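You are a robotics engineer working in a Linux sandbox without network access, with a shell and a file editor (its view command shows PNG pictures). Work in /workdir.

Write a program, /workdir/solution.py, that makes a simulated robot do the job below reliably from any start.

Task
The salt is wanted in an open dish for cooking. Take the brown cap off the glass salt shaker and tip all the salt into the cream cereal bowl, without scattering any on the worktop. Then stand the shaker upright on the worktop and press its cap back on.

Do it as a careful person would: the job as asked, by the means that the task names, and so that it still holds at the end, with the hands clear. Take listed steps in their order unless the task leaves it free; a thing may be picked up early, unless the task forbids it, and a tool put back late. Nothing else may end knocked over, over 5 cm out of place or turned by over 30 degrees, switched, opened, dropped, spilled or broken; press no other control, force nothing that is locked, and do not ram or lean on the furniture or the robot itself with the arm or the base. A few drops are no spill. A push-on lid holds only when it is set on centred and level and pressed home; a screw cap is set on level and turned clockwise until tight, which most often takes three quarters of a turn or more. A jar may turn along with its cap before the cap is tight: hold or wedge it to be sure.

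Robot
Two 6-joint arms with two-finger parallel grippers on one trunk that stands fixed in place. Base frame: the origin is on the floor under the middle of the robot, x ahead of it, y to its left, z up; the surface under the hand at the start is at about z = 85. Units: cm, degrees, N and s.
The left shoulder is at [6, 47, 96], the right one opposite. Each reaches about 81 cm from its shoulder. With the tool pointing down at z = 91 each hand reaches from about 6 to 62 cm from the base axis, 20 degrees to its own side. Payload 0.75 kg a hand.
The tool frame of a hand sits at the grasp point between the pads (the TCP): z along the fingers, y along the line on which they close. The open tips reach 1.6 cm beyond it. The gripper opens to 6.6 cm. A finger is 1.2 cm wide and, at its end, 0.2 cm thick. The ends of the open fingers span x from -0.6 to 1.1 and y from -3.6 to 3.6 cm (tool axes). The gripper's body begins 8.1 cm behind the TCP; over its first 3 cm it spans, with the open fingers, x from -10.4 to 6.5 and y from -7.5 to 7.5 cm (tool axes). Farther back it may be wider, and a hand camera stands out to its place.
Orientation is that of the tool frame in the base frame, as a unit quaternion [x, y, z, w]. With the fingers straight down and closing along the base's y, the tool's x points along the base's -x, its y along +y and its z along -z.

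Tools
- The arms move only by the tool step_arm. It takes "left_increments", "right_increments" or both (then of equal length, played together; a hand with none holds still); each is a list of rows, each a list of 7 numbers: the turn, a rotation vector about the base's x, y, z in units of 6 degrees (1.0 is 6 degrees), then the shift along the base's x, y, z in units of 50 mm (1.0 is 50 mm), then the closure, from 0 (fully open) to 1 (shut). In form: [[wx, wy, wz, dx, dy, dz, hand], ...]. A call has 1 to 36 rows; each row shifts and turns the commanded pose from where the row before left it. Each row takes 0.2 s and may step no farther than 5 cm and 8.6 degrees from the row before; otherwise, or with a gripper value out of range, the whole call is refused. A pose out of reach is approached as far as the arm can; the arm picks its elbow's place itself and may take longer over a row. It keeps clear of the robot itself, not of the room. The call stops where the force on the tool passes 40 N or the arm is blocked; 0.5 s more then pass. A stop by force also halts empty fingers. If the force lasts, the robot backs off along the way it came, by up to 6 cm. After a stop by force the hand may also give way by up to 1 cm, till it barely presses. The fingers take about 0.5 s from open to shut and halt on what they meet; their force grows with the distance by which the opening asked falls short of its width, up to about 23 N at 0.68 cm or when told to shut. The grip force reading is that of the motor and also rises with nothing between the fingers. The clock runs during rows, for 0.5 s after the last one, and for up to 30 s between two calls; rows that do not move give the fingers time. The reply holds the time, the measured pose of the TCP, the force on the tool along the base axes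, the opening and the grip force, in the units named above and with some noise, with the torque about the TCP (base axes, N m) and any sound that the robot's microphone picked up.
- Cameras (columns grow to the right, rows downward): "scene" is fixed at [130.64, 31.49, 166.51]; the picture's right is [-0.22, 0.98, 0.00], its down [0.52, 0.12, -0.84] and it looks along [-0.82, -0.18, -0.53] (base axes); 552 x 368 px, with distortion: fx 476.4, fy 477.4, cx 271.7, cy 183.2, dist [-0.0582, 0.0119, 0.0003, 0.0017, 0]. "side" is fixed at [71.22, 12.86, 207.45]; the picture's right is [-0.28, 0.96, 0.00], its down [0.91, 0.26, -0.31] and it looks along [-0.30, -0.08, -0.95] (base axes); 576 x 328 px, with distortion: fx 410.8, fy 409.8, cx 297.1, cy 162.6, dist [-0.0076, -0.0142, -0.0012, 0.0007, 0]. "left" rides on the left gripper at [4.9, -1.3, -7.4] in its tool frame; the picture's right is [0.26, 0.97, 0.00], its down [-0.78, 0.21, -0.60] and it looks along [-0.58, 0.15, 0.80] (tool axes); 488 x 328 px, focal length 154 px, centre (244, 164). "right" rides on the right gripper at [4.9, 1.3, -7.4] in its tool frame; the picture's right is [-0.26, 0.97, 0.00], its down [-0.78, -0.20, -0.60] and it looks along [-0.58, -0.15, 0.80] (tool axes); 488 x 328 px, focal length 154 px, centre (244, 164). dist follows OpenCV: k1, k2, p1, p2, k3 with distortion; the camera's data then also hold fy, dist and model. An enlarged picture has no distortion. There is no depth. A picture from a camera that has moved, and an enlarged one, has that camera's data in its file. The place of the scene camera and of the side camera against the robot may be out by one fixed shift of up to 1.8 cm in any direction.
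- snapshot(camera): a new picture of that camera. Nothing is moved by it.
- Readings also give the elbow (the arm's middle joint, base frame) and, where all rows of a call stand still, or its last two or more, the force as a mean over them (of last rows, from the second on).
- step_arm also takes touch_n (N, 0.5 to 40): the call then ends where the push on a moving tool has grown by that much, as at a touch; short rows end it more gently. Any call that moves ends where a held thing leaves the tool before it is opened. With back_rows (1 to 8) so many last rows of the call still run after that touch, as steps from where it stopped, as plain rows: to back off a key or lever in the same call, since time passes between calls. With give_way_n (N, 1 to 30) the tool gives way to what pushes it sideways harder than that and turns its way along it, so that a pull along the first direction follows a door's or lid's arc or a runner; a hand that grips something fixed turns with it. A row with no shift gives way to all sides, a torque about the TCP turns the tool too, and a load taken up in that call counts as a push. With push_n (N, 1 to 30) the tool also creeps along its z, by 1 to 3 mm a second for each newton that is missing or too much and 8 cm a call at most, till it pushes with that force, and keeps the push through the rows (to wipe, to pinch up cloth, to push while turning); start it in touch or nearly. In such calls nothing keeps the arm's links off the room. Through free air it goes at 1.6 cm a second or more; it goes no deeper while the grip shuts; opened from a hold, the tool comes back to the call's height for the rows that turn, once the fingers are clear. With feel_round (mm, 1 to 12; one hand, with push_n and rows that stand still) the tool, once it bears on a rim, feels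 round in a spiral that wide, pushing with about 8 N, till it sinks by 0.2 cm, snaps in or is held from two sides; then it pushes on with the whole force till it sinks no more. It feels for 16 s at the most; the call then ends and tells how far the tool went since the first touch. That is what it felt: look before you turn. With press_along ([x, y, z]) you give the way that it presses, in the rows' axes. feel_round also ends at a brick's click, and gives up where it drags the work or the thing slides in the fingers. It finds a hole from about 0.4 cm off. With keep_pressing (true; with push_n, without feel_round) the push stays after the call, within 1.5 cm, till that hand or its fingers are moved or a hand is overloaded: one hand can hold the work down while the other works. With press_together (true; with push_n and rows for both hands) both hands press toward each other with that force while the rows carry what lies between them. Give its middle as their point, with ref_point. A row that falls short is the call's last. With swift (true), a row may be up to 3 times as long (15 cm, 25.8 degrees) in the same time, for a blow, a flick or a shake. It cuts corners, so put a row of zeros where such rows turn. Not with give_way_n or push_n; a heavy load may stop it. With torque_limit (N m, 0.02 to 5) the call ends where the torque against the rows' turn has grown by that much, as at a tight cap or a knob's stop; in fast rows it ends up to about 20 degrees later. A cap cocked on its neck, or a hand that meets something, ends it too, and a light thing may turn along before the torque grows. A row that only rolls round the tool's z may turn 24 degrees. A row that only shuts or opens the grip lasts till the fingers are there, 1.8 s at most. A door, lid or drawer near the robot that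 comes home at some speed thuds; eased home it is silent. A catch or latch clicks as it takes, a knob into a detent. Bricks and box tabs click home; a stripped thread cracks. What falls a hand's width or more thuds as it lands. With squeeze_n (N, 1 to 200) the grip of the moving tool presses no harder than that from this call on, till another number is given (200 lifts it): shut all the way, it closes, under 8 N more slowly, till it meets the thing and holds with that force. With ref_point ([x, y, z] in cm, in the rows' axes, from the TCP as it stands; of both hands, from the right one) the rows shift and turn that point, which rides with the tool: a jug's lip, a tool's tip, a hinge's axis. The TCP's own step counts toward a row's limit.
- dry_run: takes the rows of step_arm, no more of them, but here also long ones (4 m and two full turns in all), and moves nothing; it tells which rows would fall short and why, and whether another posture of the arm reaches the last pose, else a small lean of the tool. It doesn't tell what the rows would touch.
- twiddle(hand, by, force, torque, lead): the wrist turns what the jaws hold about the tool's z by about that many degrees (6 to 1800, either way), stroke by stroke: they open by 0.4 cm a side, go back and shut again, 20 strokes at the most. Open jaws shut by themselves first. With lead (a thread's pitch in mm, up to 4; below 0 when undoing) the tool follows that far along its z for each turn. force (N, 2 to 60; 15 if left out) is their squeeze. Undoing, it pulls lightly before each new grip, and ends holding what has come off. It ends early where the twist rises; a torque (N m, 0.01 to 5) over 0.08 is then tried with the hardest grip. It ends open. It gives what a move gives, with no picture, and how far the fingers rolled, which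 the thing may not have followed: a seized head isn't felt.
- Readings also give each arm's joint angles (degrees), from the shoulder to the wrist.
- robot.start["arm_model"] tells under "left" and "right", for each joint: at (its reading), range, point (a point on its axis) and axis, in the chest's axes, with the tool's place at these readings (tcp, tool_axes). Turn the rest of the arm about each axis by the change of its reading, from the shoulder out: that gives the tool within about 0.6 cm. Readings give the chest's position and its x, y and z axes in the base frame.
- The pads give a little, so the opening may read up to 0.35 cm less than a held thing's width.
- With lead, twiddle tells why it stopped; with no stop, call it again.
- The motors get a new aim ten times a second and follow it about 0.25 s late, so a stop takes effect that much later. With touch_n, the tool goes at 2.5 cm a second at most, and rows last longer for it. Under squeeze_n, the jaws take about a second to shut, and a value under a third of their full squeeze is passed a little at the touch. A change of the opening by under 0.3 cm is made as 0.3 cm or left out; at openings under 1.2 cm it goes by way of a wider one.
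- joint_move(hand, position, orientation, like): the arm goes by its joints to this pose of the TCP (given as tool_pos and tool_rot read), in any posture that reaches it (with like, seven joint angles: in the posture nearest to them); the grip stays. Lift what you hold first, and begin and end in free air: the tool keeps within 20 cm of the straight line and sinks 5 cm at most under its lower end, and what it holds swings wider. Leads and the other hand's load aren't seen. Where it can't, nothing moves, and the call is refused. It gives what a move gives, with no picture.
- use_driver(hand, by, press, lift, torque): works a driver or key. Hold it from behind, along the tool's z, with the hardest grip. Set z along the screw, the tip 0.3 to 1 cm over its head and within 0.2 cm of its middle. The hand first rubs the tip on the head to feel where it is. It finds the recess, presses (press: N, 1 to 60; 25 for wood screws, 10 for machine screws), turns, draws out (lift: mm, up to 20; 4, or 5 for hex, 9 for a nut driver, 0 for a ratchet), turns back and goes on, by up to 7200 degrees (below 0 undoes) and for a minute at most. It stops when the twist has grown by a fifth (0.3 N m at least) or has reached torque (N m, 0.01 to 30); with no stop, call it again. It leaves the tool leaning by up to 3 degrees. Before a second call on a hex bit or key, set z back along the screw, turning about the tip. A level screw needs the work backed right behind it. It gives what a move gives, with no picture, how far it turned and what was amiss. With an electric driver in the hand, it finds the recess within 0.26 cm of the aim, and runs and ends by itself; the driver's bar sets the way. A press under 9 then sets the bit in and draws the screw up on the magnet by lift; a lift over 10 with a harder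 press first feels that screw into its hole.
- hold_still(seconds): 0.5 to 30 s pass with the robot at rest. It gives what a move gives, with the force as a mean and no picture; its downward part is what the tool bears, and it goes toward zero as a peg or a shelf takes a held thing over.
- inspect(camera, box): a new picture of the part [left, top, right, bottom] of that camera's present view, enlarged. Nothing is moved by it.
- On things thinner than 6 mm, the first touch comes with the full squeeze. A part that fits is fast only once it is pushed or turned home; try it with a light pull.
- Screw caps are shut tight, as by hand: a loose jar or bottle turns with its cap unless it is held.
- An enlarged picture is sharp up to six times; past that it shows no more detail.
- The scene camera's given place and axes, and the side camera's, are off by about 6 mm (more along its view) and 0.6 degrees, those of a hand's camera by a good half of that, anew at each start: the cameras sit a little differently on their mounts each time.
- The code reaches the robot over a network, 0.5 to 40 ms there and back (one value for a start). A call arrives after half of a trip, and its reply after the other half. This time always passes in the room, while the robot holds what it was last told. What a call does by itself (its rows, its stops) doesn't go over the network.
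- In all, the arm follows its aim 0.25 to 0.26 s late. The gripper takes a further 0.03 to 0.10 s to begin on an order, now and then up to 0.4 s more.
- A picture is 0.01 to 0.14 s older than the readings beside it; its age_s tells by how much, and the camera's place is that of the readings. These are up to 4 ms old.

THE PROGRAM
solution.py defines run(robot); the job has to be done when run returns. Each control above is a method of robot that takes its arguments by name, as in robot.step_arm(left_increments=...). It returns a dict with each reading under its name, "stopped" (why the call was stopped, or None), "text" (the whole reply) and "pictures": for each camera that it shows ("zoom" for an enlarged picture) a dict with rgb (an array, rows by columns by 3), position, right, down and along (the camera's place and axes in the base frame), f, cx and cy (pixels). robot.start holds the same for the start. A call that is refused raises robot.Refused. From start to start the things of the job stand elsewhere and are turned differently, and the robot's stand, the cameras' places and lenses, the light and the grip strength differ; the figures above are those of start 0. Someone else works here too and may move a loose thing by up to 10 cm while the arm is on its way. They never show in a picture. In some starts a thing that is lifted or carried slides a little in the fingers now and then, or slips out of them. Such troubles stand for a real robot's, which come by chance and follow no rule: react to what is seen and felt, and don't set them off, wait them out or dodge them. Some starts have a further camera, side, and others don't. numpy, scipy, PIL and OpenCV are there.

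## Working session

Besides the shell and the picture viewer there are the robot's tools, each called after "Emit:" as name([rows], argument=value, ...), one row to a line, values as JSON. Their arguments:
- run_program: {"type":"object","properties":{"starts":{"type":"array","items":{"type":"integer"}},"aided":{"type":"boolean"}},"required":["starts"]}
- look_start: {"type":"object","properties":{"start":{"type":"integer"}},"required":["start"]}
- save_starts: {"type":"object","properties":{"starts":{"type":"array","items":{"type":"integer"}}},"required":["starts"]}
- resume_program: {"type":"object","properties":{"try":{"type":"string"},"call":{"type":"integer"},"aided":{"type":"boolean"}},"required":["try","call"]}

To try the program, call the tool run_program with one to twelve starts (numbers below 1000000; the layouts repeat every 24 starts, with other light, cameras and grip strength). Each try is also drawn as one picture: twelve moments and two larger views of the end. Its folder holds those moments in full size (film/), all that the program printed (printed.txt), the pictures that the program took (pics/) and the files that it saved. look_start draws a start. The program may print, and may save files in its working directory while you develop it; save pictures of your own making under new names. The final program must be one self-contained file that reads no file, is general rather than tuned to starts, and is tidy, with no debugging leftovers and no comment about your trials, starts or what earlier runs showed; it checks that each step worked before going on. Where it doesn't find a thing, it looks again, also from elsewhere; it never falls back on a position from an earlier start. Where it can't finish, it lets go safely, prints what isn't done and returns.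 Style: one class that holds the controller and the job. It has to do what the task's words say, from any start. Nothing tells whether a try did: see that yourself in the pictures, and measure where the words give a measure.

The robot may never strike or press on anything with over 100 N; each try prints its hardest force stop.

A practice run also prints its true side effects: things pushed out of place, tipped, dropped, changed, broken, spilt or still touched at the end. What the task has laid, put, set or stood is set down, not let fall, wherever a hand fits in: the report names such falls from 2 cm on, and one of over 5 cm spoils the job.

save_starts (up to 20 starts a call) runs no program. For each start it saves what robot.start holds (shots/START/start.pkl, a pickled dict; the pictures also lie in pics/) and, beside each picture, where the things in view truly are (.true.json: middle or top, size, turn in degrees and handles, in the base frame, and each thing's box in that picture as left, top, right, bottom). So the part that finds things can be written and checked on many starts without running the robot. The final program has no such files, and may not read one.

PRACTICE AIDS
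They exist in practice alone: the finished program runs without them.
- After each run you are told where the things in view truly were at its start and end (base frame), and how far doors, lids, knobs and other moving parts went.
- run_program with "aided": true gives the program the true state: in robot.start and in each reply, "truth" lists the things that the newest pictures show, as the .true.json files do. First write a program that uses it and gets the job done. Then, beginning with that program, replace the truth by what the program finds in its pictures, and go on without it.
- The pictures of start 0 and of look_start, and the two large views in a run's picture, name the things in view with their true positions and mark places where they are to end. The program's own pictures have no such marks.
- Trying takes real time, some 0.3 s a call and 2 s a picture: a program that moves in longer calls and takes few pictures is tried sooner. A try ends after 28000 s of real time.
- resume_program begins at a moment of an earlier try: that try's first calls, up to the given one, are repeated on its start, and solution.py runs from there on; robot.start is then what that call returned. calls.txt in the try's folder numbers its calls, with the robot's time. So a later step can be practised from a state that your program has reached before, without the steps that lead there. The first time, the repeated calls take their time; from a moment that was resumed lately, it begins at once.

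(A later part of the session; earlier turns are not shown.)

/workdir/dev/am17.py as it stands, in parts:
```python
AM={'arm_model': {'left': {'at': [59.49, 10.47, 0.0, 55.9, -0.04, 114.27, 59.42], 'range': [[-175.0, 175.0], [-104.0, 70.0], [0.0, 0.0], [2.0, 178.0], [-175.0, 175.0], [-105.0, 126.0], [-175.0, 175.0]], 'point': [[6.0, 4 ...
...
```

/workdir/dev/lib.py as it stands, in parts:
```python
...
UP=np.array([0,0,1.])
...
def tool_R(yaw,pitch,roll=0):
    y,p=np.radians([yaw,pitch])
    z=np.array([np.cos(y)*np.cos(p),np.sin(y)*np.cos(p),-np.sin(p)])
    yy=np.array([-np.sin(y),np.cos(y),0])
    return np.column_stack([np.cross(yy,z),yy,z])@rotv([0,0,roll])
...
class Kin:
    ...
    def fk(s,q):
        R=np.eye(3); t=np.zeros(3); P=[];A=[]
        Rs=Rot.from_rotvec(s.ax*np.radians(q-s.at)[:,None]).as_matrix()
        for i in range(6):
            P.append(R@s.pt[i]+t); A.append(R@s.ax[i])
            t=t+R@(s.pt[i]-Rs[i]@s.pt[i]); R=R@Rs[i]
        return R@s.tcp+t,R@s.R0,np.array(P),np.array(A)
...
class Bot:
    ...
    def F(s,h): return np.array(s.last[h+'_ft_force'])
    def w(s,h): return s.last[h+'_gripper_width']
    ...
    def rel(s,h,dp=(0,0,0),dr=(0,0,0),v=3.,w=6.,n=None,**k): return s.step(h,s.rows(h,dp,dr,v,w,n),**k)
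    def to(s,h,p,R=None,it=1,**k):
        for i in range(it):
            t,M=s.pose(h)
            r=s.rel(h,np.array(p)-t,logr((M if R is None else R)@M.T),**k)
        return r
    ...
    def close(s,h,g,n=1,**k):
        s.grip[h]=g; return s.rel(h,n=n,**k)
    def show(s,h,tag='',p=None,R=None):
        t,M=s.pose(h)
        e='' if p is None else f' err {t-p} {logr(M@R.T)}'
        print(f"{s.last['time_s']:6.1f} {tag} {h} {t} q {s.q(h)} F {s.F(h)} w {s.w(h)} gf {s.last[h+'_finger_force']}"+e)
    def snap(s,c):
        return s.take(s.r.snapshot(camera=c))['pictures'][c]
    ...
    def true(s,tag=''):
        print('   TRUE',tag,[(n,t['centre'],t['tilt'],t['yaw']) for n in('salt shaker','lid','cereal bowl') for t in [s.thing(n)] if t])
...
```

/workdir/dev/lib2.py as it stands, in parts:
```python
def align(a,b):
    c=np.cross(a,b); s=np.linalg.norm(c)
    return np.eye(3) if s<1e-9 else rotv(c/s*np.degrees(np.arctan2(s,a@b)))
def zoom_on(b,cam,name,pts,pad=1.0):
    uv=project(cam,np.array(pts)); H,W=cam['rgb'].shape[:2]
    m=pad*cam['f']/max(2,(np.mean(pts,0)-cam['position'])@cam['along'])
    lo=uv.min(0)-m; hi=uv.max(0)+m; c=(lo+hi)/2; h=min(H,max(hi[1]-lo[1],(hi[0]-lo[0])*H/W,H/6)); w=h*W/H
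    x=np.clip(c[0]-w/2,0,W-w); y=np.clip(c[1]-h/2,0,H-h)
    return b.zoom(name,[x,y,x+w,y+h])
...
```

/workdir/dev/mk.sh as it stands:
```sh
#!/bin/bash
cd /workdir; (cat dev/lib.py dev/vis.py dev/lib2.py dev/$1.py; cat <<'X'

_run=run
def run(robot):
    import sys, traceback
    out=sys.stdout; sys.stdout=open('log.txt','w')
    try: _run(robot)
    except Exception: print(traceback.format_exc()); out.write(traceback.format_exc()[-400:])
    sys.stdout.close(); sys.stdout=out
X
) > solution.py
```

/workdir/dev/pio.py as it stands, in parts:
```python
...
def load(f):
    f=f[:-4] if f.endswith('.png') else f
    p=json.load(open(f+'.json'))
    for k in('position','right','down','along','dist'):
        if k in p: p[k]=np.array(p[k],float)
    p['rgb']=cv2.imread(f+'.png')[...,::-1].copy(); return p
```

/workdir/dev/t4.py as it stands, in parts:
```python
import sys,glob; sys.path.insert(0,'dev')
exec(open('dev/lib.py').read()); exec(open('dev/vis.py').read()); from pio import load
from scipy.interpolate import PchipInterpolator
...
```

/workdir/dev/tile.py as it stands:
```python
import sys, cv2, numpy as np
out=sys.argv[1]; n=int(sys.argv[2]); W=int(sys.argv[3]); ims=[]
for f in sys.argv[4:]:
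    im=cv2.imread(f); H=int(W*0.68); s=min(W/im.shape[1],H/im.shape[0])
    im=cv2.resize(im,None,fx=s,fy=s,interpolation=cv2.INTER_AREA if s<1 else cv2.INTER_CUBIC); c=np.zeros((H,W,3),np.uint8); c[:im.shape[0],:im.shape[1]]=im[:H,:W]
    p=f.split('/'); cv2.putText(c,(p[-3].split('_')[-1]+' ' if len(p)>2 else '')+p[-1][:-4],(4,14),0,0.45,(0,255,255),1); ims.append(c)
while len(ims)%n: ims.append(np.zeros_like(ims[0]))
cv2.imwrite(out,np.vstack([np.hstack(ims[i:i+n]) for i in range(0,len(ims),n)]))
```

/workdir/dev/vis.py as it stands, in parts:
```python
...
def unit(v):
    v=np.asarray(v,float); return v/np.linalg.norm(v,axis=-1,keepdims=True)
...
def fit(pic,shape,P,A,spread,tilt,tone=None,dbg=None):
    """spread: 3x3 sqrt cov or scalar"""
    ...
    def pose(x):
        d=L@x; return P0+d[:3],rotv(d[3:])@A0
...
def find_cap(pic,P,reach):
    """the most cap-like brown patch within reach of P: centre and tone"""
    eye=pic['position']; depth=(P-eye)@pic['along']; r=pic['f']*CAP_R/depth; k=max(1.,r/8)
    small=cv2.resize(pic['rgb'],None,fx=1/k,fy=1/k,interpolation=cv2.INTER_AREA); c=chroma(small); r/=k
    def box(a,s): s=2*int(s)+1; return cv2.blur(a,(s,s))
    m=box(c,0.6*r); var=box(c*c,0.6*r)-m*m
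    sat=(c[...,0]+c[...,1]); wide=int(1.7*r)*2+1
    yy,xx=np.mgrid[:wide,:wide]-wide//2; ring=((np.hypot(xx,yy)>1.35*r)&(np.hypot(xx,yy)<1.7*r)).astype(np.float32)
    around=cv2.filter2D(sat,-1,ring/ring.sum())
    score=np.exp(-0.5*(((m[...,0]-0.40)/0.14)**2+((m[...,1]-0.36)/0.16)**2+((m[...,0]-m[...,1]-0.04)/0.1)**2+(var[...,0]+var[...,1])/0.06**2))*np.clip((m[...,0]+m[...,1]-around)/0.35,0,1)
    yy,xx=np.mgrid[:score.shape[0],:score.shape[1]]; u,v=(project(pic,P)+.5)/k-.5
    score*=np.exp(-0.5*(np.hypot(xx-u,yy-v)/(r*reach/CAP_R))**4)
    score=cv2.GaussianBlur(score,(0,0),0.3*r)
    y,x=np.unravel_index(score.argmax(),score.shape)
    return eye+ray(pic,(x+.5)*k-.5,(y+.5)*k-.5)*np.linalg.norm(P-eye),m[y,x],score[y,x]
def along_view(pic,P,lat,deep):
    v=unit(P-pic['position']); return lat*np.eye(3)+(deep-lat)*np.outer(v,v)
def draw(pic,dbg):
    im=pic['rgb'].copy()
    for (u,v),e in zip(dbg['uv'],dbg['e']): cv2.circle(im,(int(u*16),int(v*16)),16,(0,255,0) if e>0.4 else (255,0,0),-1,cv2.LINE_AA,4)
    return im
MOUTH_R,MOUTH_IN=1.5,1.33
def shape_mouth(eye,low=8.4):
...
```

View /workdir/dev/m_scene_0.png

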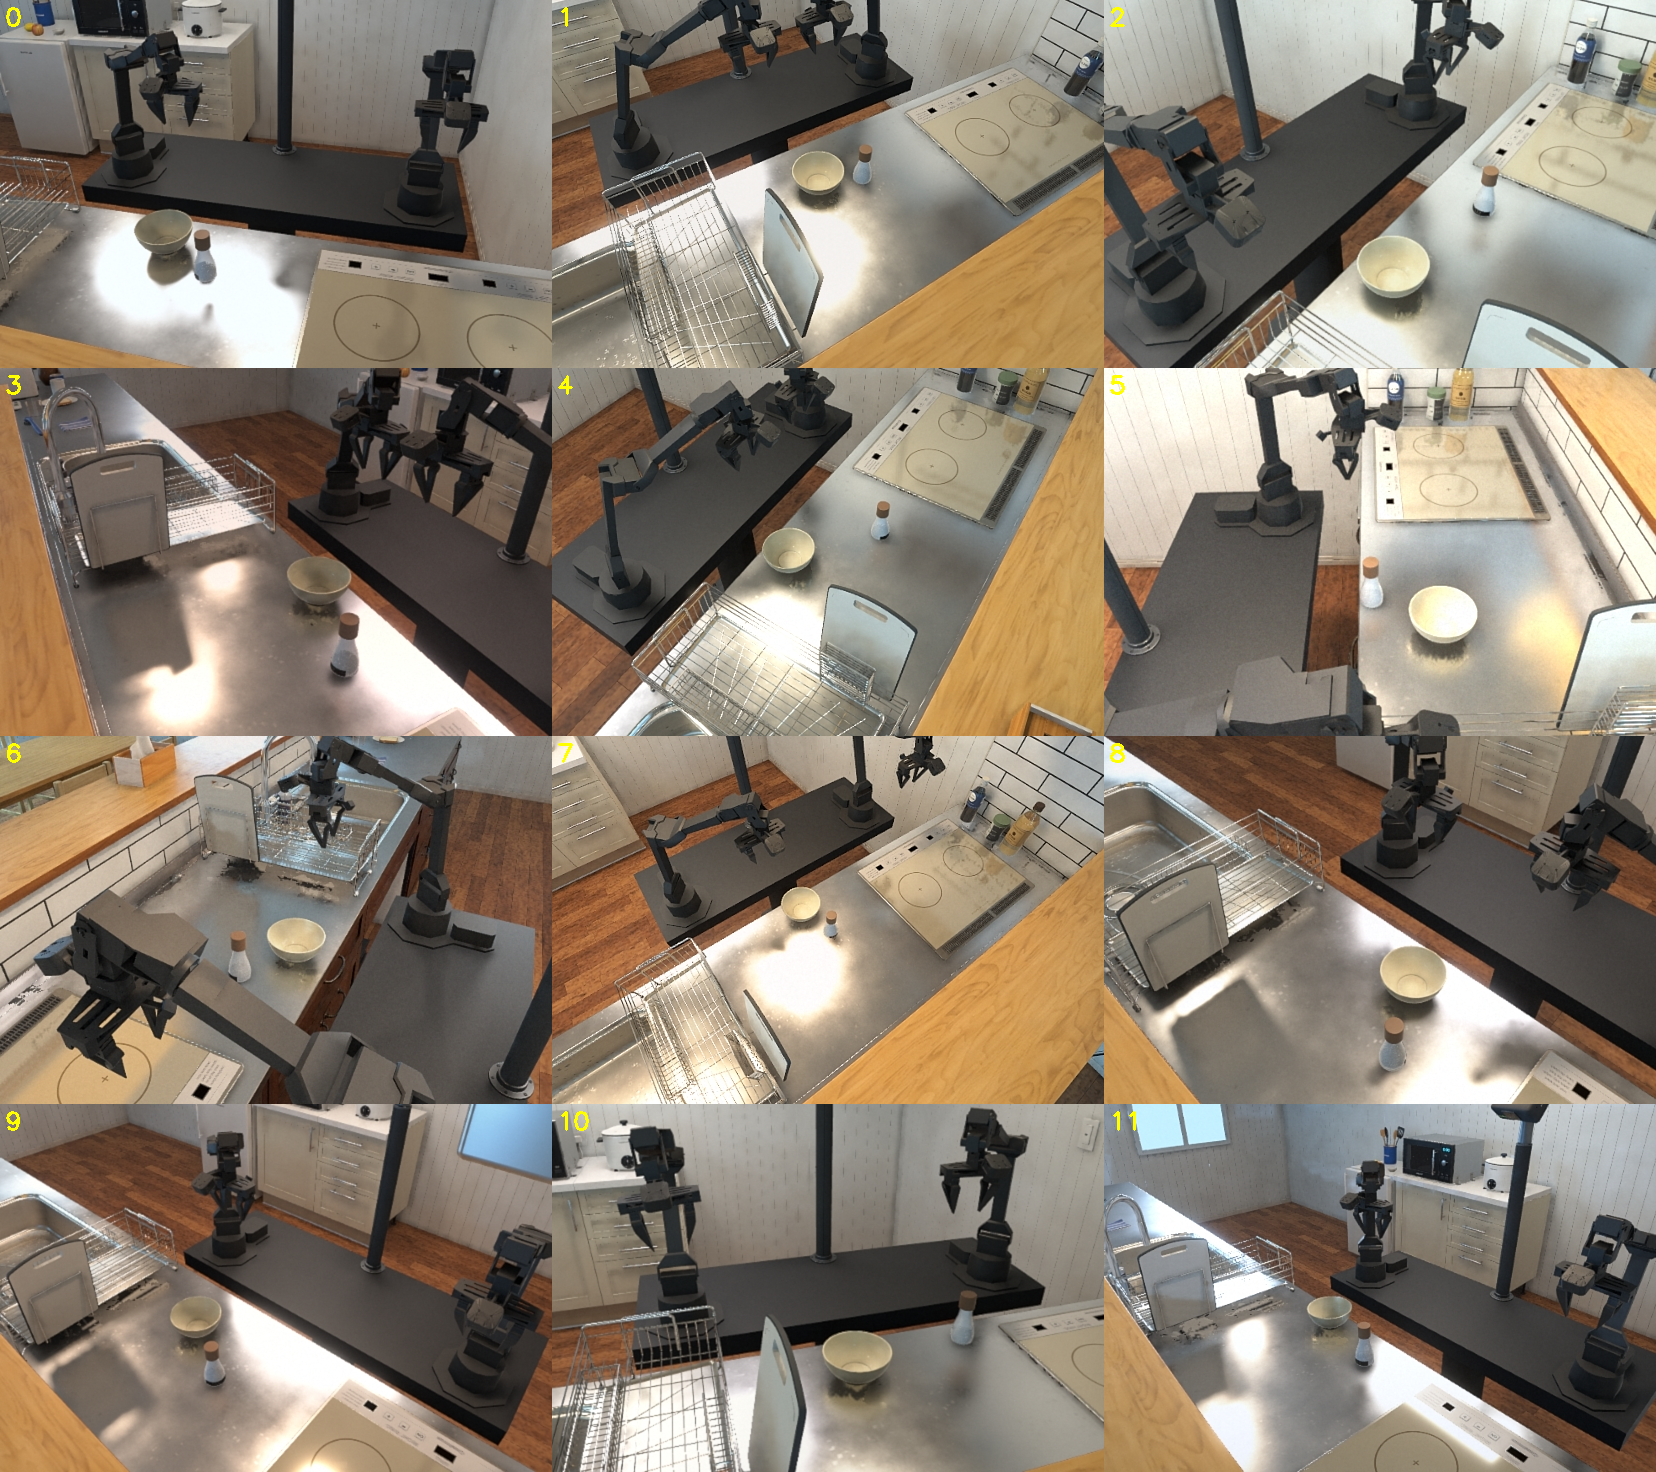

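```bash
cd /workdir; python - <<'E'
import re
s=open('dev/vis.py').read()
s=re.sub(r"PROFILE = np.array\(.*\n","PROFILE = np.array([[0.3,2.68],[1,2.79],[1.5,2.82],[2,2.81],[2.5,2.76],[3,2.68],[3.5,2.6],[4,2.49],[4.5,2.35],[5,2.19],[5.5,2.03],[6,1.88],[6.5,1.75],[7,1.65],[7.5,1.57],[8,1.50],[8.5,1.50],[9.2,1.53],[10.4,1.58]])\n",s)
s=s.replace("MOUTH_R,MOUTH_IN=1.5,1.33","MOUTH_R,MOUTH_IN=1.58,1.39").replace("(m[...,0]-0.40)/0.14","(m[...,0]-0.32)/0.14").replace("(m[...,1]-0.36)/0.16","(m[...,1]-0.28)/0.16")
open('dev/vis.py','w').write(s)
E
ls runs/009_start17/pics | grep png | tail -12; ls runs/011_start17 runs/011_start17/pics | grep -v json; tail -30 runs/009_start17/log.txt; tail -5 runs/011_start17/calls.txt | cut -c1-200; python dev/tile.py dev/t.png 3 560 $(ls runs/009_start17/pics/*.png | tail -9)
```

```text
069_scene.png
071_scene.png
073_scene.png
075_scene.png
076_left.png
077_zoom.png
078_zoom.png
079_right.png
080_zoom.png
081_zoom.png
082_zoom.png
083_zoom.png
runs/011_start17:
calls.txt
film
film.png
log.txt
pics
printed.txt
solution.py

runs/011_start17/pics:
086_zoom.png
087_scene.png
088_side.png
095_zoom.png
098_zoom.png
100_zoom.png
102_zoom.png
104_zoom.png
107_zoom.png
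109_zoom.png
111_zoom.png
113_zoom.png
114_zoom.png
115_right.png
118_zoom.png
119_right.png
  14.1 app right [49.4   9.49 93.17] q [  56.4   47.2   72.4 -140.    22.5  144.6] F [-11.9 -14.8   4.3] w 6.59 gf 0.1 err [ 0.19 -0.   -0.04] [-0.28 -0.06 -0.35]
   see right [49.03  9.51 96.91] [-2.6  -2.06] q 1.30 0.68 in tool [-3.62  0.23 -1.  ]
  15.6 app right [48.94  9.47 92.61] q [  56.6   47.2   73.8 -143.1   23.4  147.8] F [5.4 8.  1.9] w 6.59 gf 0.0 err [-0.06  0.02 -0.39] [-0.09 -0.19  0.2 ]
   see right [49.02  9.49 96.92] [-3.01 -2.01] q 1.30 0.67 in tool [-4.24 -0.07 -0.79]
  17.5 closed right [48.91  9.4  92.5 ] q [  56.6   47.2   73.9 -143.    23.5  147.7] F [3.5 2.8 2.1] w 3.55 gf 29.1
   TRUE  [('salt shaker', [47.0, 10.3, 90.2], 0, 4.0), ('lid', [47.0, 10.3, 96.0], 0, 4.0), ('cereal bowl', [51.1, -15.8, 88.4], 0, -35.0)]
   see right [49.03  9.51 96.95] [-2.69 -1.92] q 1.27 0.77 in tool [-4.39 -0.03 -0.73]
   jpath [ 42.7 -13.3  84.    0.2 110.3  42.9] [  11.34   18.49   85.25   66.72   78.6  -100.01] 21 minz 106.99994781401571
  23.9 pre left [ 48.    20.25 101.89] q [  11.3   21.8   90.6   68.8   75.4 -108.3] F [2.2 1.1 4.9] w 6.59 gf 0.1 err [ 0.13 -0.01 -0.11] [-0.27 -0.07  0.05]
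   see left [46.42 10.95 95.03] [-2.74 -0.79] q 1.35 0.50 in tool [ 2.3  -0.79 11.41]
  27.2 app left [46.76 15.88 97.29] q [  17.5   24.4   95.    72.1   66.2 -115.2] F [-1.4  2.   4.7] w 5.5 gf 0.0 err [ 0.02 -0.02 -0.12] [0.31 0.1  0.03]
   see left [46.27 10.43 95.02] [-2.68 -0.97] q 1.53 0.60 in tool [-0.4  -0.11  5.91]
  29.0 app left [46.51 13.38 95.73] q [  20.7   26.8   94.6   74.5   62.9 -116.8] F [-15.3   5.7   0.8] w 5.5 gf 0.0 err [ 0.02 -0.03 -0.15] [-0.05 -0.31  0.17]
   see left [46.33 10.29 95.09] [-2.38 -2.58] q 1.56 0.60 in tool [-0.78  0.05  3.07]
  30.7 app left [46.32 10.53 95.88] q [  24.2   28.2   91.2   73.9   60.7 -112.9] F [-14.8   7.    1.3] w 5.5 gf 0.1 err [ 0.   -0.03 -0.02] [-0.1   0.09 -0.11]
   see left [46.5  10.32 95.15] [-2.38 -2.68] q 1.56 0.64 in tool [0.57 0.17 0.5 ]
  32.2 app left [46.57 10.49 95.99] q [  24.2   28.4   90.3   72.9   60.5 -111.8] F [-2.4  3.   2.6] w 5.5 gf 0.0 err [ 0.08 -0.1   0.03] [ 0.   -0.07  0.11]
   see left [46.51 10.36 95.13] [-2.47 -3.32] q 1.56 0.65 in tool [ 0.7  -0.08  0.51]
  34.0 closed left [46.59 10.47 95.99] q [  24.2   28.4   90.3   73.    60.5 -111.8] F [-7.6  2.3  2.4] w 3.57 gf 29.6
   TRUE  [('salt shaker', [47.0, 10.3, 90.2], 0, 4.0), ('lid', [47.0, 10.3, 96.0], 0, 4.0), ('cereal bowl', [51.1, -15.8, 88.4], 0, -35.0)]
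   see left [46.55 10.4  95.13] [-2.29 -3.4 ] q 1.38 0.65 in tool [ 0.73 -0.06  0.46]
[46.58 10.48 95.99] [-9.2  3.9 -2.6] [48.88  9.4  92.5 ] [0.6 0.9 1.4] 3.57 3.55 [([47.0, 10.3, 90.2], 0), ([47.0, 10.3, 96.0], 0)]
   >> heard: pop
[46.53 10.54 95.97] [-3.5  2.3 -5.3] [48.88  9.4  92.5 ] [-0.7  1.1  2.2] 3.57 3.55 [([47.0, 10.3, 90.2], 0), ([46.9, 10.3, 96.0], 1)]
[46.65 10.5  96.21] [-2.   0.6 -7.6] [48.87  9.41 92.5 ] [0.1 0.6 2.3] 3.57 3.55 [([47.0, 10.3, 90.2], 0), ([47.0, 10.3, 96.3], 2)]
[46.65 10.49 96.62] [-0.6 -0.8 -7.9] [48.87  9.41 92.5 ] [0.8 0.2 1. ] 3.57 3.55 [([47.0, 10.3, 90.2], 0), ([47.0, 10.3, 96.7], 2)]
[46.68 10.48 97.3 ] [-0.7  0.6 -9.6] [48.87  9.41 92.5 ] [0.3 0.8 1.5] 3.57 3.55 [([46.9, 10.3, 90.2], 0), ([47.0, 10.3, 97.4], 2)]
[46.63 10.47 98.12] [ 0.3  0.1 -8.8] [48.87  9.41 92.5 ] [1.4 0.8 1.7] 3.57 3.55 [([46.9, 10.3, 90.2], 0), ([47.0, 10.3, 98.2], 2)]
[46.65 10.44 98.76] [-0.1 -0.4 -8.2] [48.87  9.41 92.5 ] [0.7 1.2 1.3] 3.57 3.55 [([46.9, 10.3, 90.2], 0), ([47.0, 10.2, 98.9], 2)]
[46.68 10.36 99.4 ] [-0.4 -0.1 -9.4] [48.87  9.41 92.5 ] [0.4 0.6 1.8] 3.57 3.55 [([46.9, 10.3, 90.2], 0), ([47.0, 10.2, 99.5], 2)]
102 62.1 s inspect
103 62.1 s snapshot
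104 68.1 s step_arm
105 68.1 s inspect
106 68.1 s snapshot
```

View /workdir/dev/t.png

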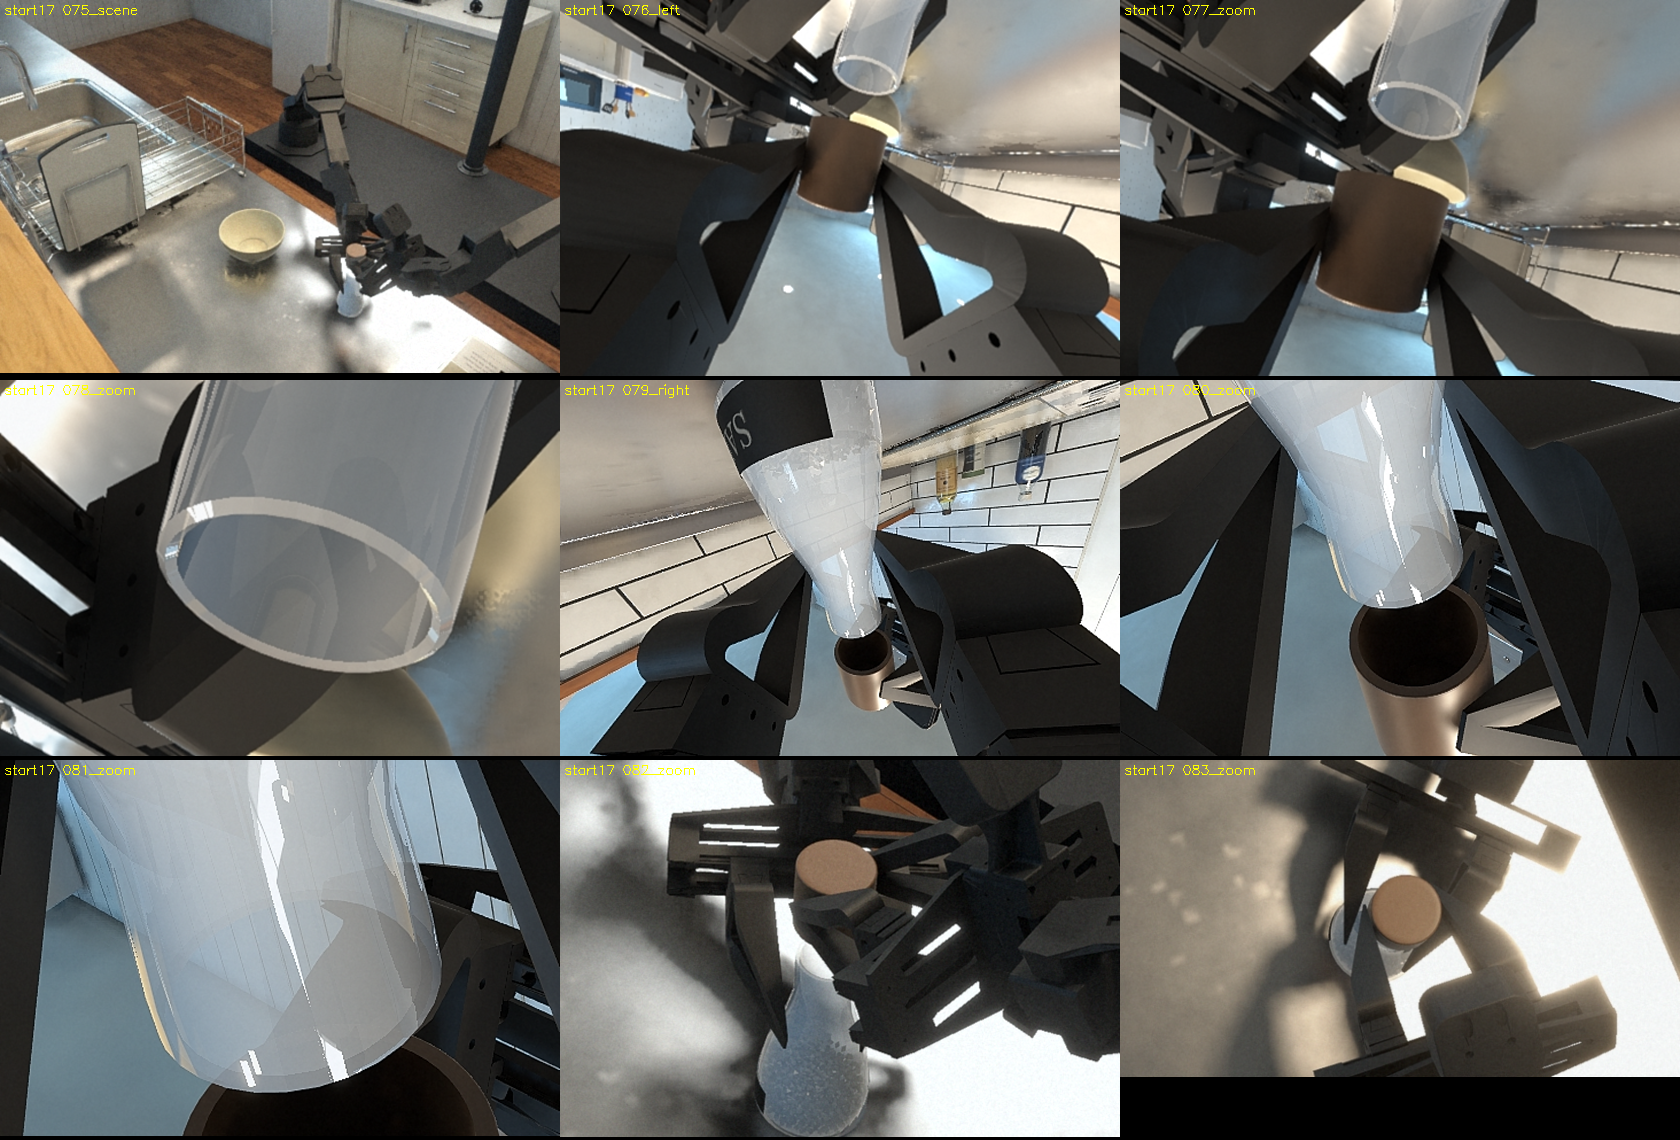

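```bash
cd /workdir; cat > dev/e6.py <<'E'
exec_am=None
AMSRC
def held(b,h,c,a,tone=None):
    t,M=b.pose(h); cam=b.snap(h); P=t+M@c; A=M@a
    z=zoom_on(b,cam,h,[P+2*A,P-2*A],2.2)
    P1,tone,sc=find_cap(z,P,1.5); d={}
    P,A,q,_=fit(z,shape_cap,P,A,0.4,4,tone,d); cv2.imwrite('d_cap%d.png'%b.last['time_s'],draw(z,d)[...,::-1])
    print('   cap in tool',(P-t)@M,A@M,'q %.2f'%q); return (P-t)@M,A@M,cam
def mouth(b,h,cam,P,A,s):
    z=zoom_on(b,cam,h,[P+.5*A,P-2.5*A],2+s); d={}
    P,A,_,q=fit(z,shape_mouth,P,A,along_view(z,P,s,s),2,None,d); cv2.imwrite('d_m%d.png'%b.last['time_s'],draw(z,d)[...,::-1])
    print('   mouth',P,np.degrees(A[:2]),'q %.2f'%q); return P,A
def run(robot):
    b=Bot(robot); b.kin={h:Kin(AM,h) for h in('left','right')}
    sc=b.snap('scene'); h='right'
    q0=np.array([56.6,47.2,73.9,-143.,23.5,147.7]); p0=np.array([48.88,9.4,92.5]); R0=b.kin[h].fk(q0)[1]
    b.show(h); b.to(h,p0+[0,0,12],R0,v=2); b.to(h,p0+[0,0,2],R0,it=2,v=1.5); b.show(h,'above',p0,R0); b.snap('scene'); b.true()
    b.rel(h,[0,0,-4],n=12,touch_n=6); b.show(h,'down',p0,R0); b.snap('scene'); b.true()
    b.close(h,1-4.3/6.6,n=4); b.show(h,'loose'); b.snap('scene'); b.true()
    h='left'; Al=unit([-0.04,-0.057,1]); Pm=np.array([46.55,10.4,95.13])-0.6*Al
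    Rl=align(UP,Al)@tool_R(-95,25); c=np.array([0.73,-0.06,0.46]); a=Al@Rl
    c,a,cam=held(b,h,c,a)
    for gap in (2.5,1.2,0.6,0.6):
        R=align(Rl@a,Al)@Rl; p=Pm+Al*(gap+1.8)-R@c
        b.to(h,p,R,it=2,v=1.5); b.show(h,'gap',p,R)
        c,a,cam=held(b,h,c,a); Pm,A1=mouth(b,h,cam,Pm,Al,0.6 if gap>2 else 0.25)
        t,M=b.pose(h); print('   rel',t+M@(c-1.8*a)-Pm); b.snap('scene'); b.true()
    b.snap('right')
    for i in range(8):
        b.rel(h,-Al*0.5); b.snap('scene'); print(b.pose('left')[0],b.F('left'),b.w('left'),[(t['centre'],t['tilt']) for t in map(b.thing,('salt shaker','lid'))])
    b.snap('right'); b.snap('left')
E
python - <<'E'
s=open('/workdir/dev/e6.py').read().replace('exec_am=None\nAMSRC',open('/workdir/dev/am17.py').read()); open('/workdir/dev/e6.py','w').write(s)
E
head -c 300 dev/am17.py; bash dev/mk.sh e6
```

```text
AM={'arm_model': {'left': {'at': [59.49, 10.47, 0.0, 55.9, -0.04, 114.27, 59.42], 'range': [[-175.0, 175.0], [-104.0, 70.0], [0.0, 0.0], [2.0, 178.0], [-175.0, 175.0], [-105.0, 126.0], [-175.0, 175.0]], 'point': [[6.0, 47.0, -4.8], [6.0, 47.0, 0.0], [6.0, 47.0, 0.0], [11.74, 37.26, 28.42], [21.04, 2
```

Emit:
resume_program(try="011_start17", call=106, aided=true)

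```text
start 17: the program ran to its end; ended at 92 s after 54 calls; force stops 0; side effects: salt shaker/cap is still touched; picture: runs/012_start17/film.png
truly, at the start (base frame, cm): salt shaker middle [47.0, 10.3, 90.2], turned 4.0 degrees; cereal bowl middle [51.1, -15.8, 88.4], turned -35.0 degrees; middle worktop top [60.0, -1.0, 85.0], turned -90.0 degrees; lid middle [47.0, 10.3, 96.0], turned 4.0 degrees
truly, at the end (base frame, cm): salt shaker middle [47.2, 10.3, 90.2], turned 6.0 degrees; cereal bowl middle [51.1, -15.8, 88.4], turned -35.0 degrees; middle worktop top [60.0, -1.0, 85.0], turned -90.0 degrees; lid middle [47.2, 10.2, 96.1], turned 6.0 degrees; right plus key middle [39.0, 45.6, 85.7], slid to -0.0 (shut 0.0, open 0.2); right minus key middle [39.0, 49.8, 85.7], slid to -0.0 (shut 0.0, open 0.2); right ring button middle [39.0, 54.0, 85.7], slid to -0.0 (shut 0.0, open 0.2)
truly, parts that move: right plus key slides from 0 (shut) to 2 (open) mm: -0 at the start, -0 to -0 on the way, -0 at the end; right minus key slides from 0 (shut) to 2 (open) mm: -0 at the start, -0 to -0 on the way, -0 at the end; right ring button slides from 0 (shut) to 2 (open) mm: -0 at the start, -0 to -0 on the way, -0 at the end
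```

```bash
cd /workdir; cat runs/012_start17/log.txt; python dev/tile.py dev/t.png 3 560 runs/012_start17/d_*.png $(ls runs/012_start17/pics/*.png | tail -3)
```

```text
  68.0  right [ 52.51 -17.42 103.79] q [  43.9   12.4  108.5 -110.7   35.7  124.6] F [ -8.7 -11.4   0.7] w 3.32 gf 29.0
  74.0 above right [48.82  9.52 94.52] q [  56.7   45.1   73.7 -140.    21.6  144.5] F [2.9 1.3 3.9] w 3.32 gf 29.2 err [-0.06  0.12  2.02] [0.2  0.06 0.28]
   TRUE  [('salt shaker', [46.8, 10.4, 91.8], 5, 5.0), ('lid', [46.9, 20.1, 103.9], 1, 4.0), ('cereal bowl', [51.1, -15.8, 88.4], 0, -35.0)]
   STOPPED stopped in row 8 (right hand): the force on the tool changed by as much as was asked; the commanded pose now lies on the row's line, as far along as the tool got
  76.1 down right [48.83  9.39 93.05] q [  56.7   46.6   74.1 -142.4   23.4  146.3] F [-0.1  0.  -1.9] w 3.32 gf 29.5 err [-0.05 -0.01  0.55] [-0.35 -0.6   0.11]
   TRUE  [('salt shaker', [46.8, 10.2, 90.4], 4, 5.0), ('lid', [46.9, 20.1, 103.8], 1, 4.0), ('cereal bowl', [51.1, -15.8, 88.4], 0, -35.0)]
  77.6 loose right [48.78  9.38 92.77] q [  56.7   46.5   74.2 -141.3   22.6  145.6] F [ 4.1  8.1 -3.2] w 4.3 gf 0.1
   TRUE  [('salt shaker', [46.8, 10.5, 90.2], 0, 5.0), ('lid', [46.9, 20.1, 103.8], 1, 4.0), ('cereal bowl', [51.1, -15.8, 88.4], 0, -35.0)]
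   cap in tool [ 0.69 -0.07  0.4 ] [-0.9  -0.   -0.43] q 1.26
  80.6 gap left [46.47 10.25 99.57] q [  24.9   25.1   87.2   68.    61.6 -103.6] F [-15.1   8.   -0.3] w 3.55 gf 28.4 err [ 0.02  0.04 -0.05] [ 0.1  -0.25  0.12]
   cap in tool [ 0.71 -0.08  0.46] [-0.91 -0.   -0.42] q 1.31
   mouth [46.76 10.67 94.39] [-3.2  -1.18] q 0.83
   rel [-0.26 -0.36  2.54]
   TRUE  [('salt shaker', [46.8, 10.5, 90.2], 0, 5.0), ('lid', [46.8, 10.0, 99.7], 2, 4.0), ('cereal bowl', [51.1, -15.8, 88.4], 0, -35.0)]
  82.4 gap left [46.76 10.46 98.27] q [  24.3   26.6   87.8   69.8   61.7 -106.4] F [ 1.5 -1.9  4.7] w 3.55 gf 28.7 err [ 0.06 -0.1   0.04] [-0.29 -0.23  0.1 ]
   cap in tool [ 0.76 -0.09  0.46] [-0.91 -0.01 -0.41] q 1.25
   mouth [46.6  10.73 94.47] [-3.13 -1.55] q 0.84
   rel [ 0.19 -0.2   1.12]
   TRUE  [('salt shaker', [46.8, 10.5, 90.2], 0, 5.0), ('lid', [47.1, 10.3, 98.3], 1, 4.0), ('cereal bowl', [51.1, -15.8, 88.4], 0, -35.0)]
  84.1 gap left [46.57 10.68 97.76] q [  24.    26.9   88.7   70.4   62.  -107.1] F [ 1.6 -1.5  5. ] w 3.55 gf 28.3 err [-0.01  0.04  0.01] [ 0.26  0.   -0.12]
   cap in tool [ 0.8  -0.1   0.43] [-0.92 -0.   -0.4 ] q 1.30
   mouth [46.54 10.73 94.48] [-2.97 -2.58] q 0.84
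   rel [0.01 0.1  0.57]
   TRUE  [('salt shaker', [46.8, 10.5, 90.2], 0, 5.0), ('lid', [46.9, 10.5, 97.8], 2, 4.0), ('cereal bowl', [51.1, -15.8, 88.4], 0, -35.0)]
  85.8 gap left [46.43 10.63 97.46] q [  24.    27.1   89.7   72.4   61.9 -109.1] F [-11.9   4.    0.2] w 3.55 gf 29.6 err [-0.09  0.02 -0.33] [-0.11  0.56  0.05]
   cap in tool [ 0.74 -0.1   0.42] [-0.92  0.   -0.39] q 1.33
   mouth [46.53 10.76 94.46] [-0.34 -7.25] q 0.71
   rel [-0.14 -0.07  0.36]
   TRUE  [('salt shaker', [46.8, 10.5, 90.2], 0, 5.0), ('lid', [46.8, 10.4, 97.5], 2, 4.0), ('cereal bowl', [51.1, -15.8, 88.4], 0, -35.0)]
[46.49 10.66 97.32] [-9.6  4.2  2.1] 3.55 [([46.8, 10.5, 90.2], 0), ([46.8, 10.4, 97.4], 2)]
[46.54 10.58 97.14] [-2.1  1.2  6.2] 3.55 [([46.9, 10.5, 90.2], 0), ([46.9, 10.4, 97.2], 1)]
[46.61 10.54 97.14] [0.  0.1 8.2] 3.55 [([46.9, 10.4, 90.2], 0), ([47.0, 10.3, 97.2], 2)]
[46.66 10.45 96.98] [ 2.6 -1.7 10.1] 3.53 [([47.0, 10.4, 90.2], 0), ([47.0, 10.2, 97.1], 4)]
[46.61 10.56 96.08] [ 3.  -0.7  8.9] 3.53 [([47.0, 10.4, 90.2], 0), ([47.0, 10.3, 96.2], 5)]
[46.71 10.51 96.05] [ 2.9 -1.8 10.8] 3.53 [([47.1, 10.4, 90.2], 0), ([47.1, 10.3, 96.1], 4)]
   >> heard: snap
[46.78 10.47 95.95] [ 2.6 -1.  13.3] 3.53 [([47.1, 10.3, 90.2], 1), ([47.2, 10.2, 96.1], 2)]
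[46.87 10.45 95.97] [ 3.9 -0.3 16. ] 3.53 [([47.2, 10.3, 90.2], 1), ([47.2, 10.2, 96.1], 1)]
```

View /workdir/dev/t.png

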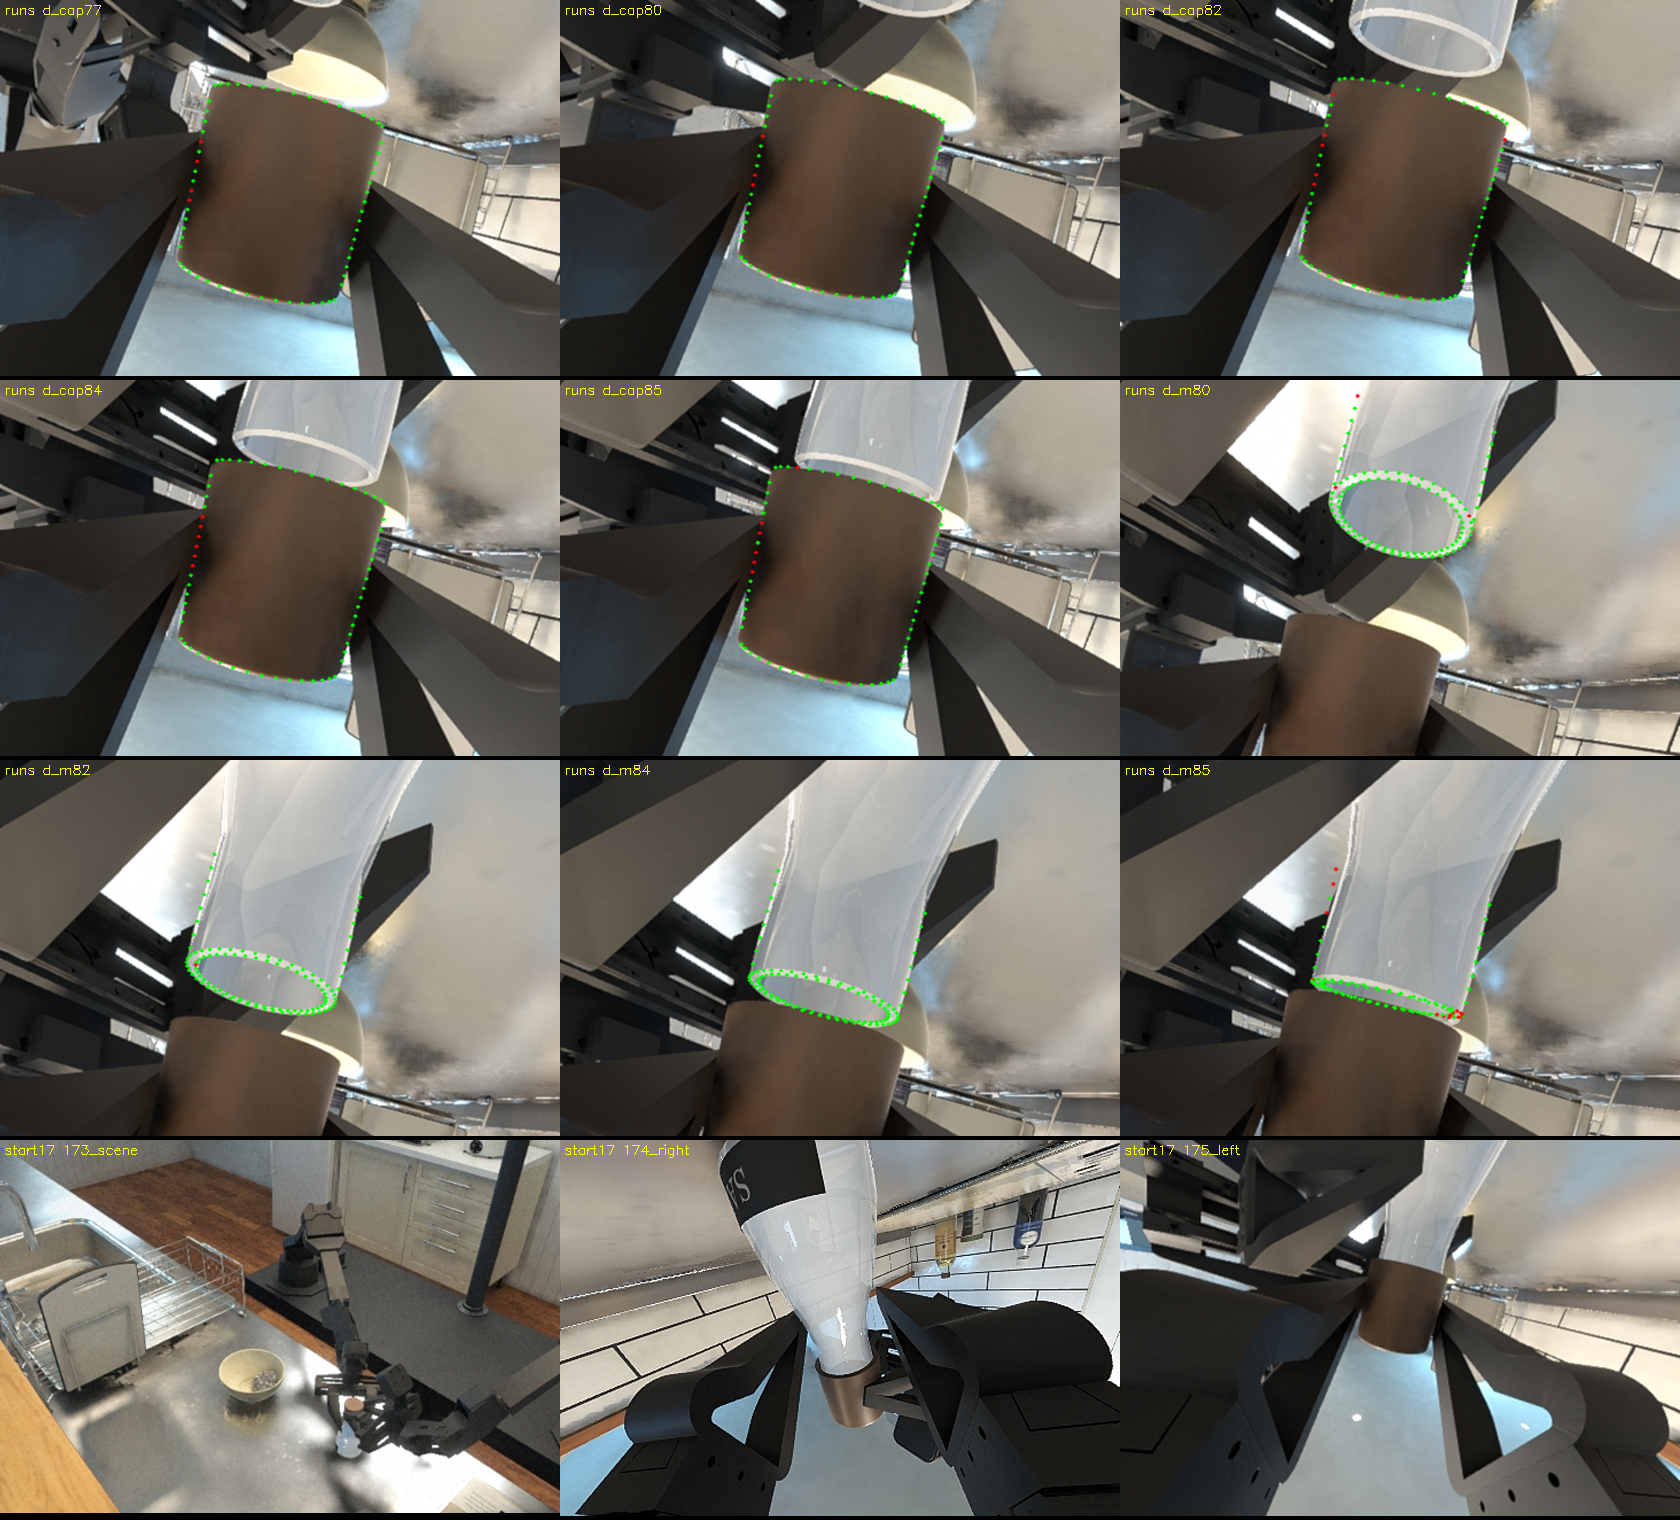

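```bash
cd /workdir; cat > dev/lay.py <<'E'
import json,glob,numpy as np,pickle
L=[]
for s in range(40):
    T={}
    for f in glob.glob(f'shots/{s}/pics/*.true.json'):
        d=json.load(open(f)); d=d if isinstance(d,list) else d.get('things',d)
        for t in d:
            if t['name']=='lid' and t['size'][2]<3: continue
            T[t['name']]=t
    L.append(T)
pickle.dump(L,open('dev/lay.pkl','wb'))
for s,T in enumerate(L[:24]):
    st=pickle.load(open(f'shots/{s}/start.pkl','rb'))
    S,B=np.array(T['salt shaker']['centre'][:2]),np.array(T['cereal bowl']['centre'][:2]); w=T['middle worktop']; w=w.get('top',w.get('centre'))
    print(s,S,B,'wt',w[:2],'rel',(S-w[:2]).round(),(B-w[:2]).round(),'d %.0f'%np.linalg.norm(S-B),'L',np.round(st['left_tool_pos'][:2]),'R',np.round(st['right_tool_pos'][:2]))
print({k:(v.get('centre'),v.get('size')) for T in L[17:18] for k,v in T.items()})
print(set(k for T in L for k in T))
E
python dev/lay.py
```

```text
0 [50.5 -4.8] [ 42.5 -18.7] wt [60.0, -11.0] rel [-10.   6.] [-18.  -8.] d 16 L [30. 47.] R [ 31. -17.]
1 [52.  10.7] [47.5 -2.1] wt [60.0, 9.0] rel [-8.  2.] [-12. -11.] d 14 L [26. 12.] R [ 27. -10.]
2 [46.  15.9] [ 40.7 -16.2] wt [60.0, -1.0] rel [-14.  17.] [-19. -15.] d 33 L [30. 18.] R [ 30. -47.]
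3 [46.9 12.8] [39.  -9.1] wt [60.0, -1.0] rel [-13.  14.] [-21.  -8.] d 23 L [27. 12.] R [28. -9.]
4 [57.2 10. ] [ 39.9 -13.9] wt [60.0, -1.0] rel [-3. 11.] [-20. -13.] d 30 L [26. 12.] R [ 27. -12.]
5 [33.1 10.2] [48.9  0.8] wt [60.0, 9.0] rel [-27.   1.] [-11.  -8.] d 18 L [28. 21.] R [ 30. -47.]
6 [43.8 -2.7] [ 34.5 -16.3] wt [55.0, -11.0] rel [-11.   8.] [-20.  -5.] d 16 L [30. 47.] R [ 30. -20.]
7 [52.  -6.1] [ 37.9 -10. ] wt [60.0, -11.0] rel [-8.  5.] [-22.   1.] d 15 L [30. 47.] R [ 31. -17.]
8 [59.1 -1.6] [ 42.5 -10.3] wt [60.0, -11.0] rel [-1.  9.] [-18.   1.] d 19 L [27. 10.] R [ 29. -20.]
9 [53.2 -6.1] [ 43.5 -23.4] wt [55.0, -11.0] rel [-2.  5.] [-12. -12.] d 20 L [30. 47.] R [ 28. -22.]
10 [37.3 18.8] [ 43.4 -11.1] wt [60.0, -1.0] rel [-23.  20.] [-17. -10.] d 31 L [29. 21.] R [ 30. -47.]
11 [47.  -3.9] [ 42.1 -27.2] wt [65.0, -16.0] rel [-18.  12.] [-23. -11.] d 24 L [30. 47.] R [ 29. -21.]
12 [46.8 14.6] [42.2 -6.1] wt [60.0, 9.0] rel [-13.   6.] [-18. -15.] d 21 L [30. 20.] R [ 30. -47.]
13 [54.1  4.1] [ 45.5 -12.5] wt [60.0, -1.0] rel [-6.  5.] [-14. -12.] d 19 L [26. 13.] R [ 26. -13.]
14 [36.1 20.5] [48.  -5.8] wt [60.0, 9.0] rel [-24.  12.] [-12. -15.] d 29 L [27. 22.] R [ 30. -47.]
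15 [44.  -1.3] [ 64.1 -26.4] wt [60.0, -11.0] rel [-16.  10.] [  4. -15.] d 32 L [30. 47.] R [ 29. -20.]
16 [49.3 10.8] [ 56.2 -13.5] wt [60.0, -1.0] rel [-11.  12.] [ -4. -12.] d 25 L [26. 12.] R [27. -9.]
17 [47.  10.3] [ 51.1 -15.8] wt [60.0, -1.0] rel [-13.  11.] [ -9. -15.] d 26 L [26. 14.] R [ 27. -12.]
18 [66.3  9.9] [43.7 -9.6] wt [65.0, 4.0] rel [1. 6.] [-21. -14.] d 30 L [26. 13.] R [ 30. -47.]
19 [48.2 -2. ] [ 60.9 -16.9] wt [60.0, -11.0] rel [-12.   9.] [ 1. -6.] d 20 L [30. 47.] R [ 29. -20.]
20 [45.3 -2.2] [ 41.2 -30.9] wt [65.0, -16.0] rel [-20.  14.] [-24. -15.] d 29 L [30. 47.] R [ 30. -19.]
21 [33.6 12.3] [ 59.3 -13.9] wt [60.0, -1.0] rel [-26.  13.] [ -1. -13.] d 37 L [27. 11.] R [ 27. -11.]
22 [64.6  9.1] [54.3 -6.3] wt [60.0, -1.0] rel [ 5. 10.] [-6. -5.] d 19 L [31. 17.] R [ 27. -11.]
23 [60.2  9.9] [42.7 -2.3] wt [60.0, 9.0] rel [0. 1.] [-17. -11.] d 21 L [26. 12.] R [ 30. -47.]
{'salt shaker': ([47.0, 10.3, 90.2], [5.6, 5.6, 10.4]), 'cereal bowl': ([51.1, -15.8, 88.4], [15.0, 14.8, 6.8]), 'middle worktop': (None, [54.0, 52.0]), 'lid': ([47.0, 10.3, 96.0], [3.7, 3.7, 3.6])}
{'left ring button', 'left plus key', 'right ring button', 'right minus key', 'salt shaker', 'lid', 'drip tray', 'middle worktop', 'soy sauce bottle', 'cereal bowl', 'right plus key', 'left minus key', 'dish rack'}
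```

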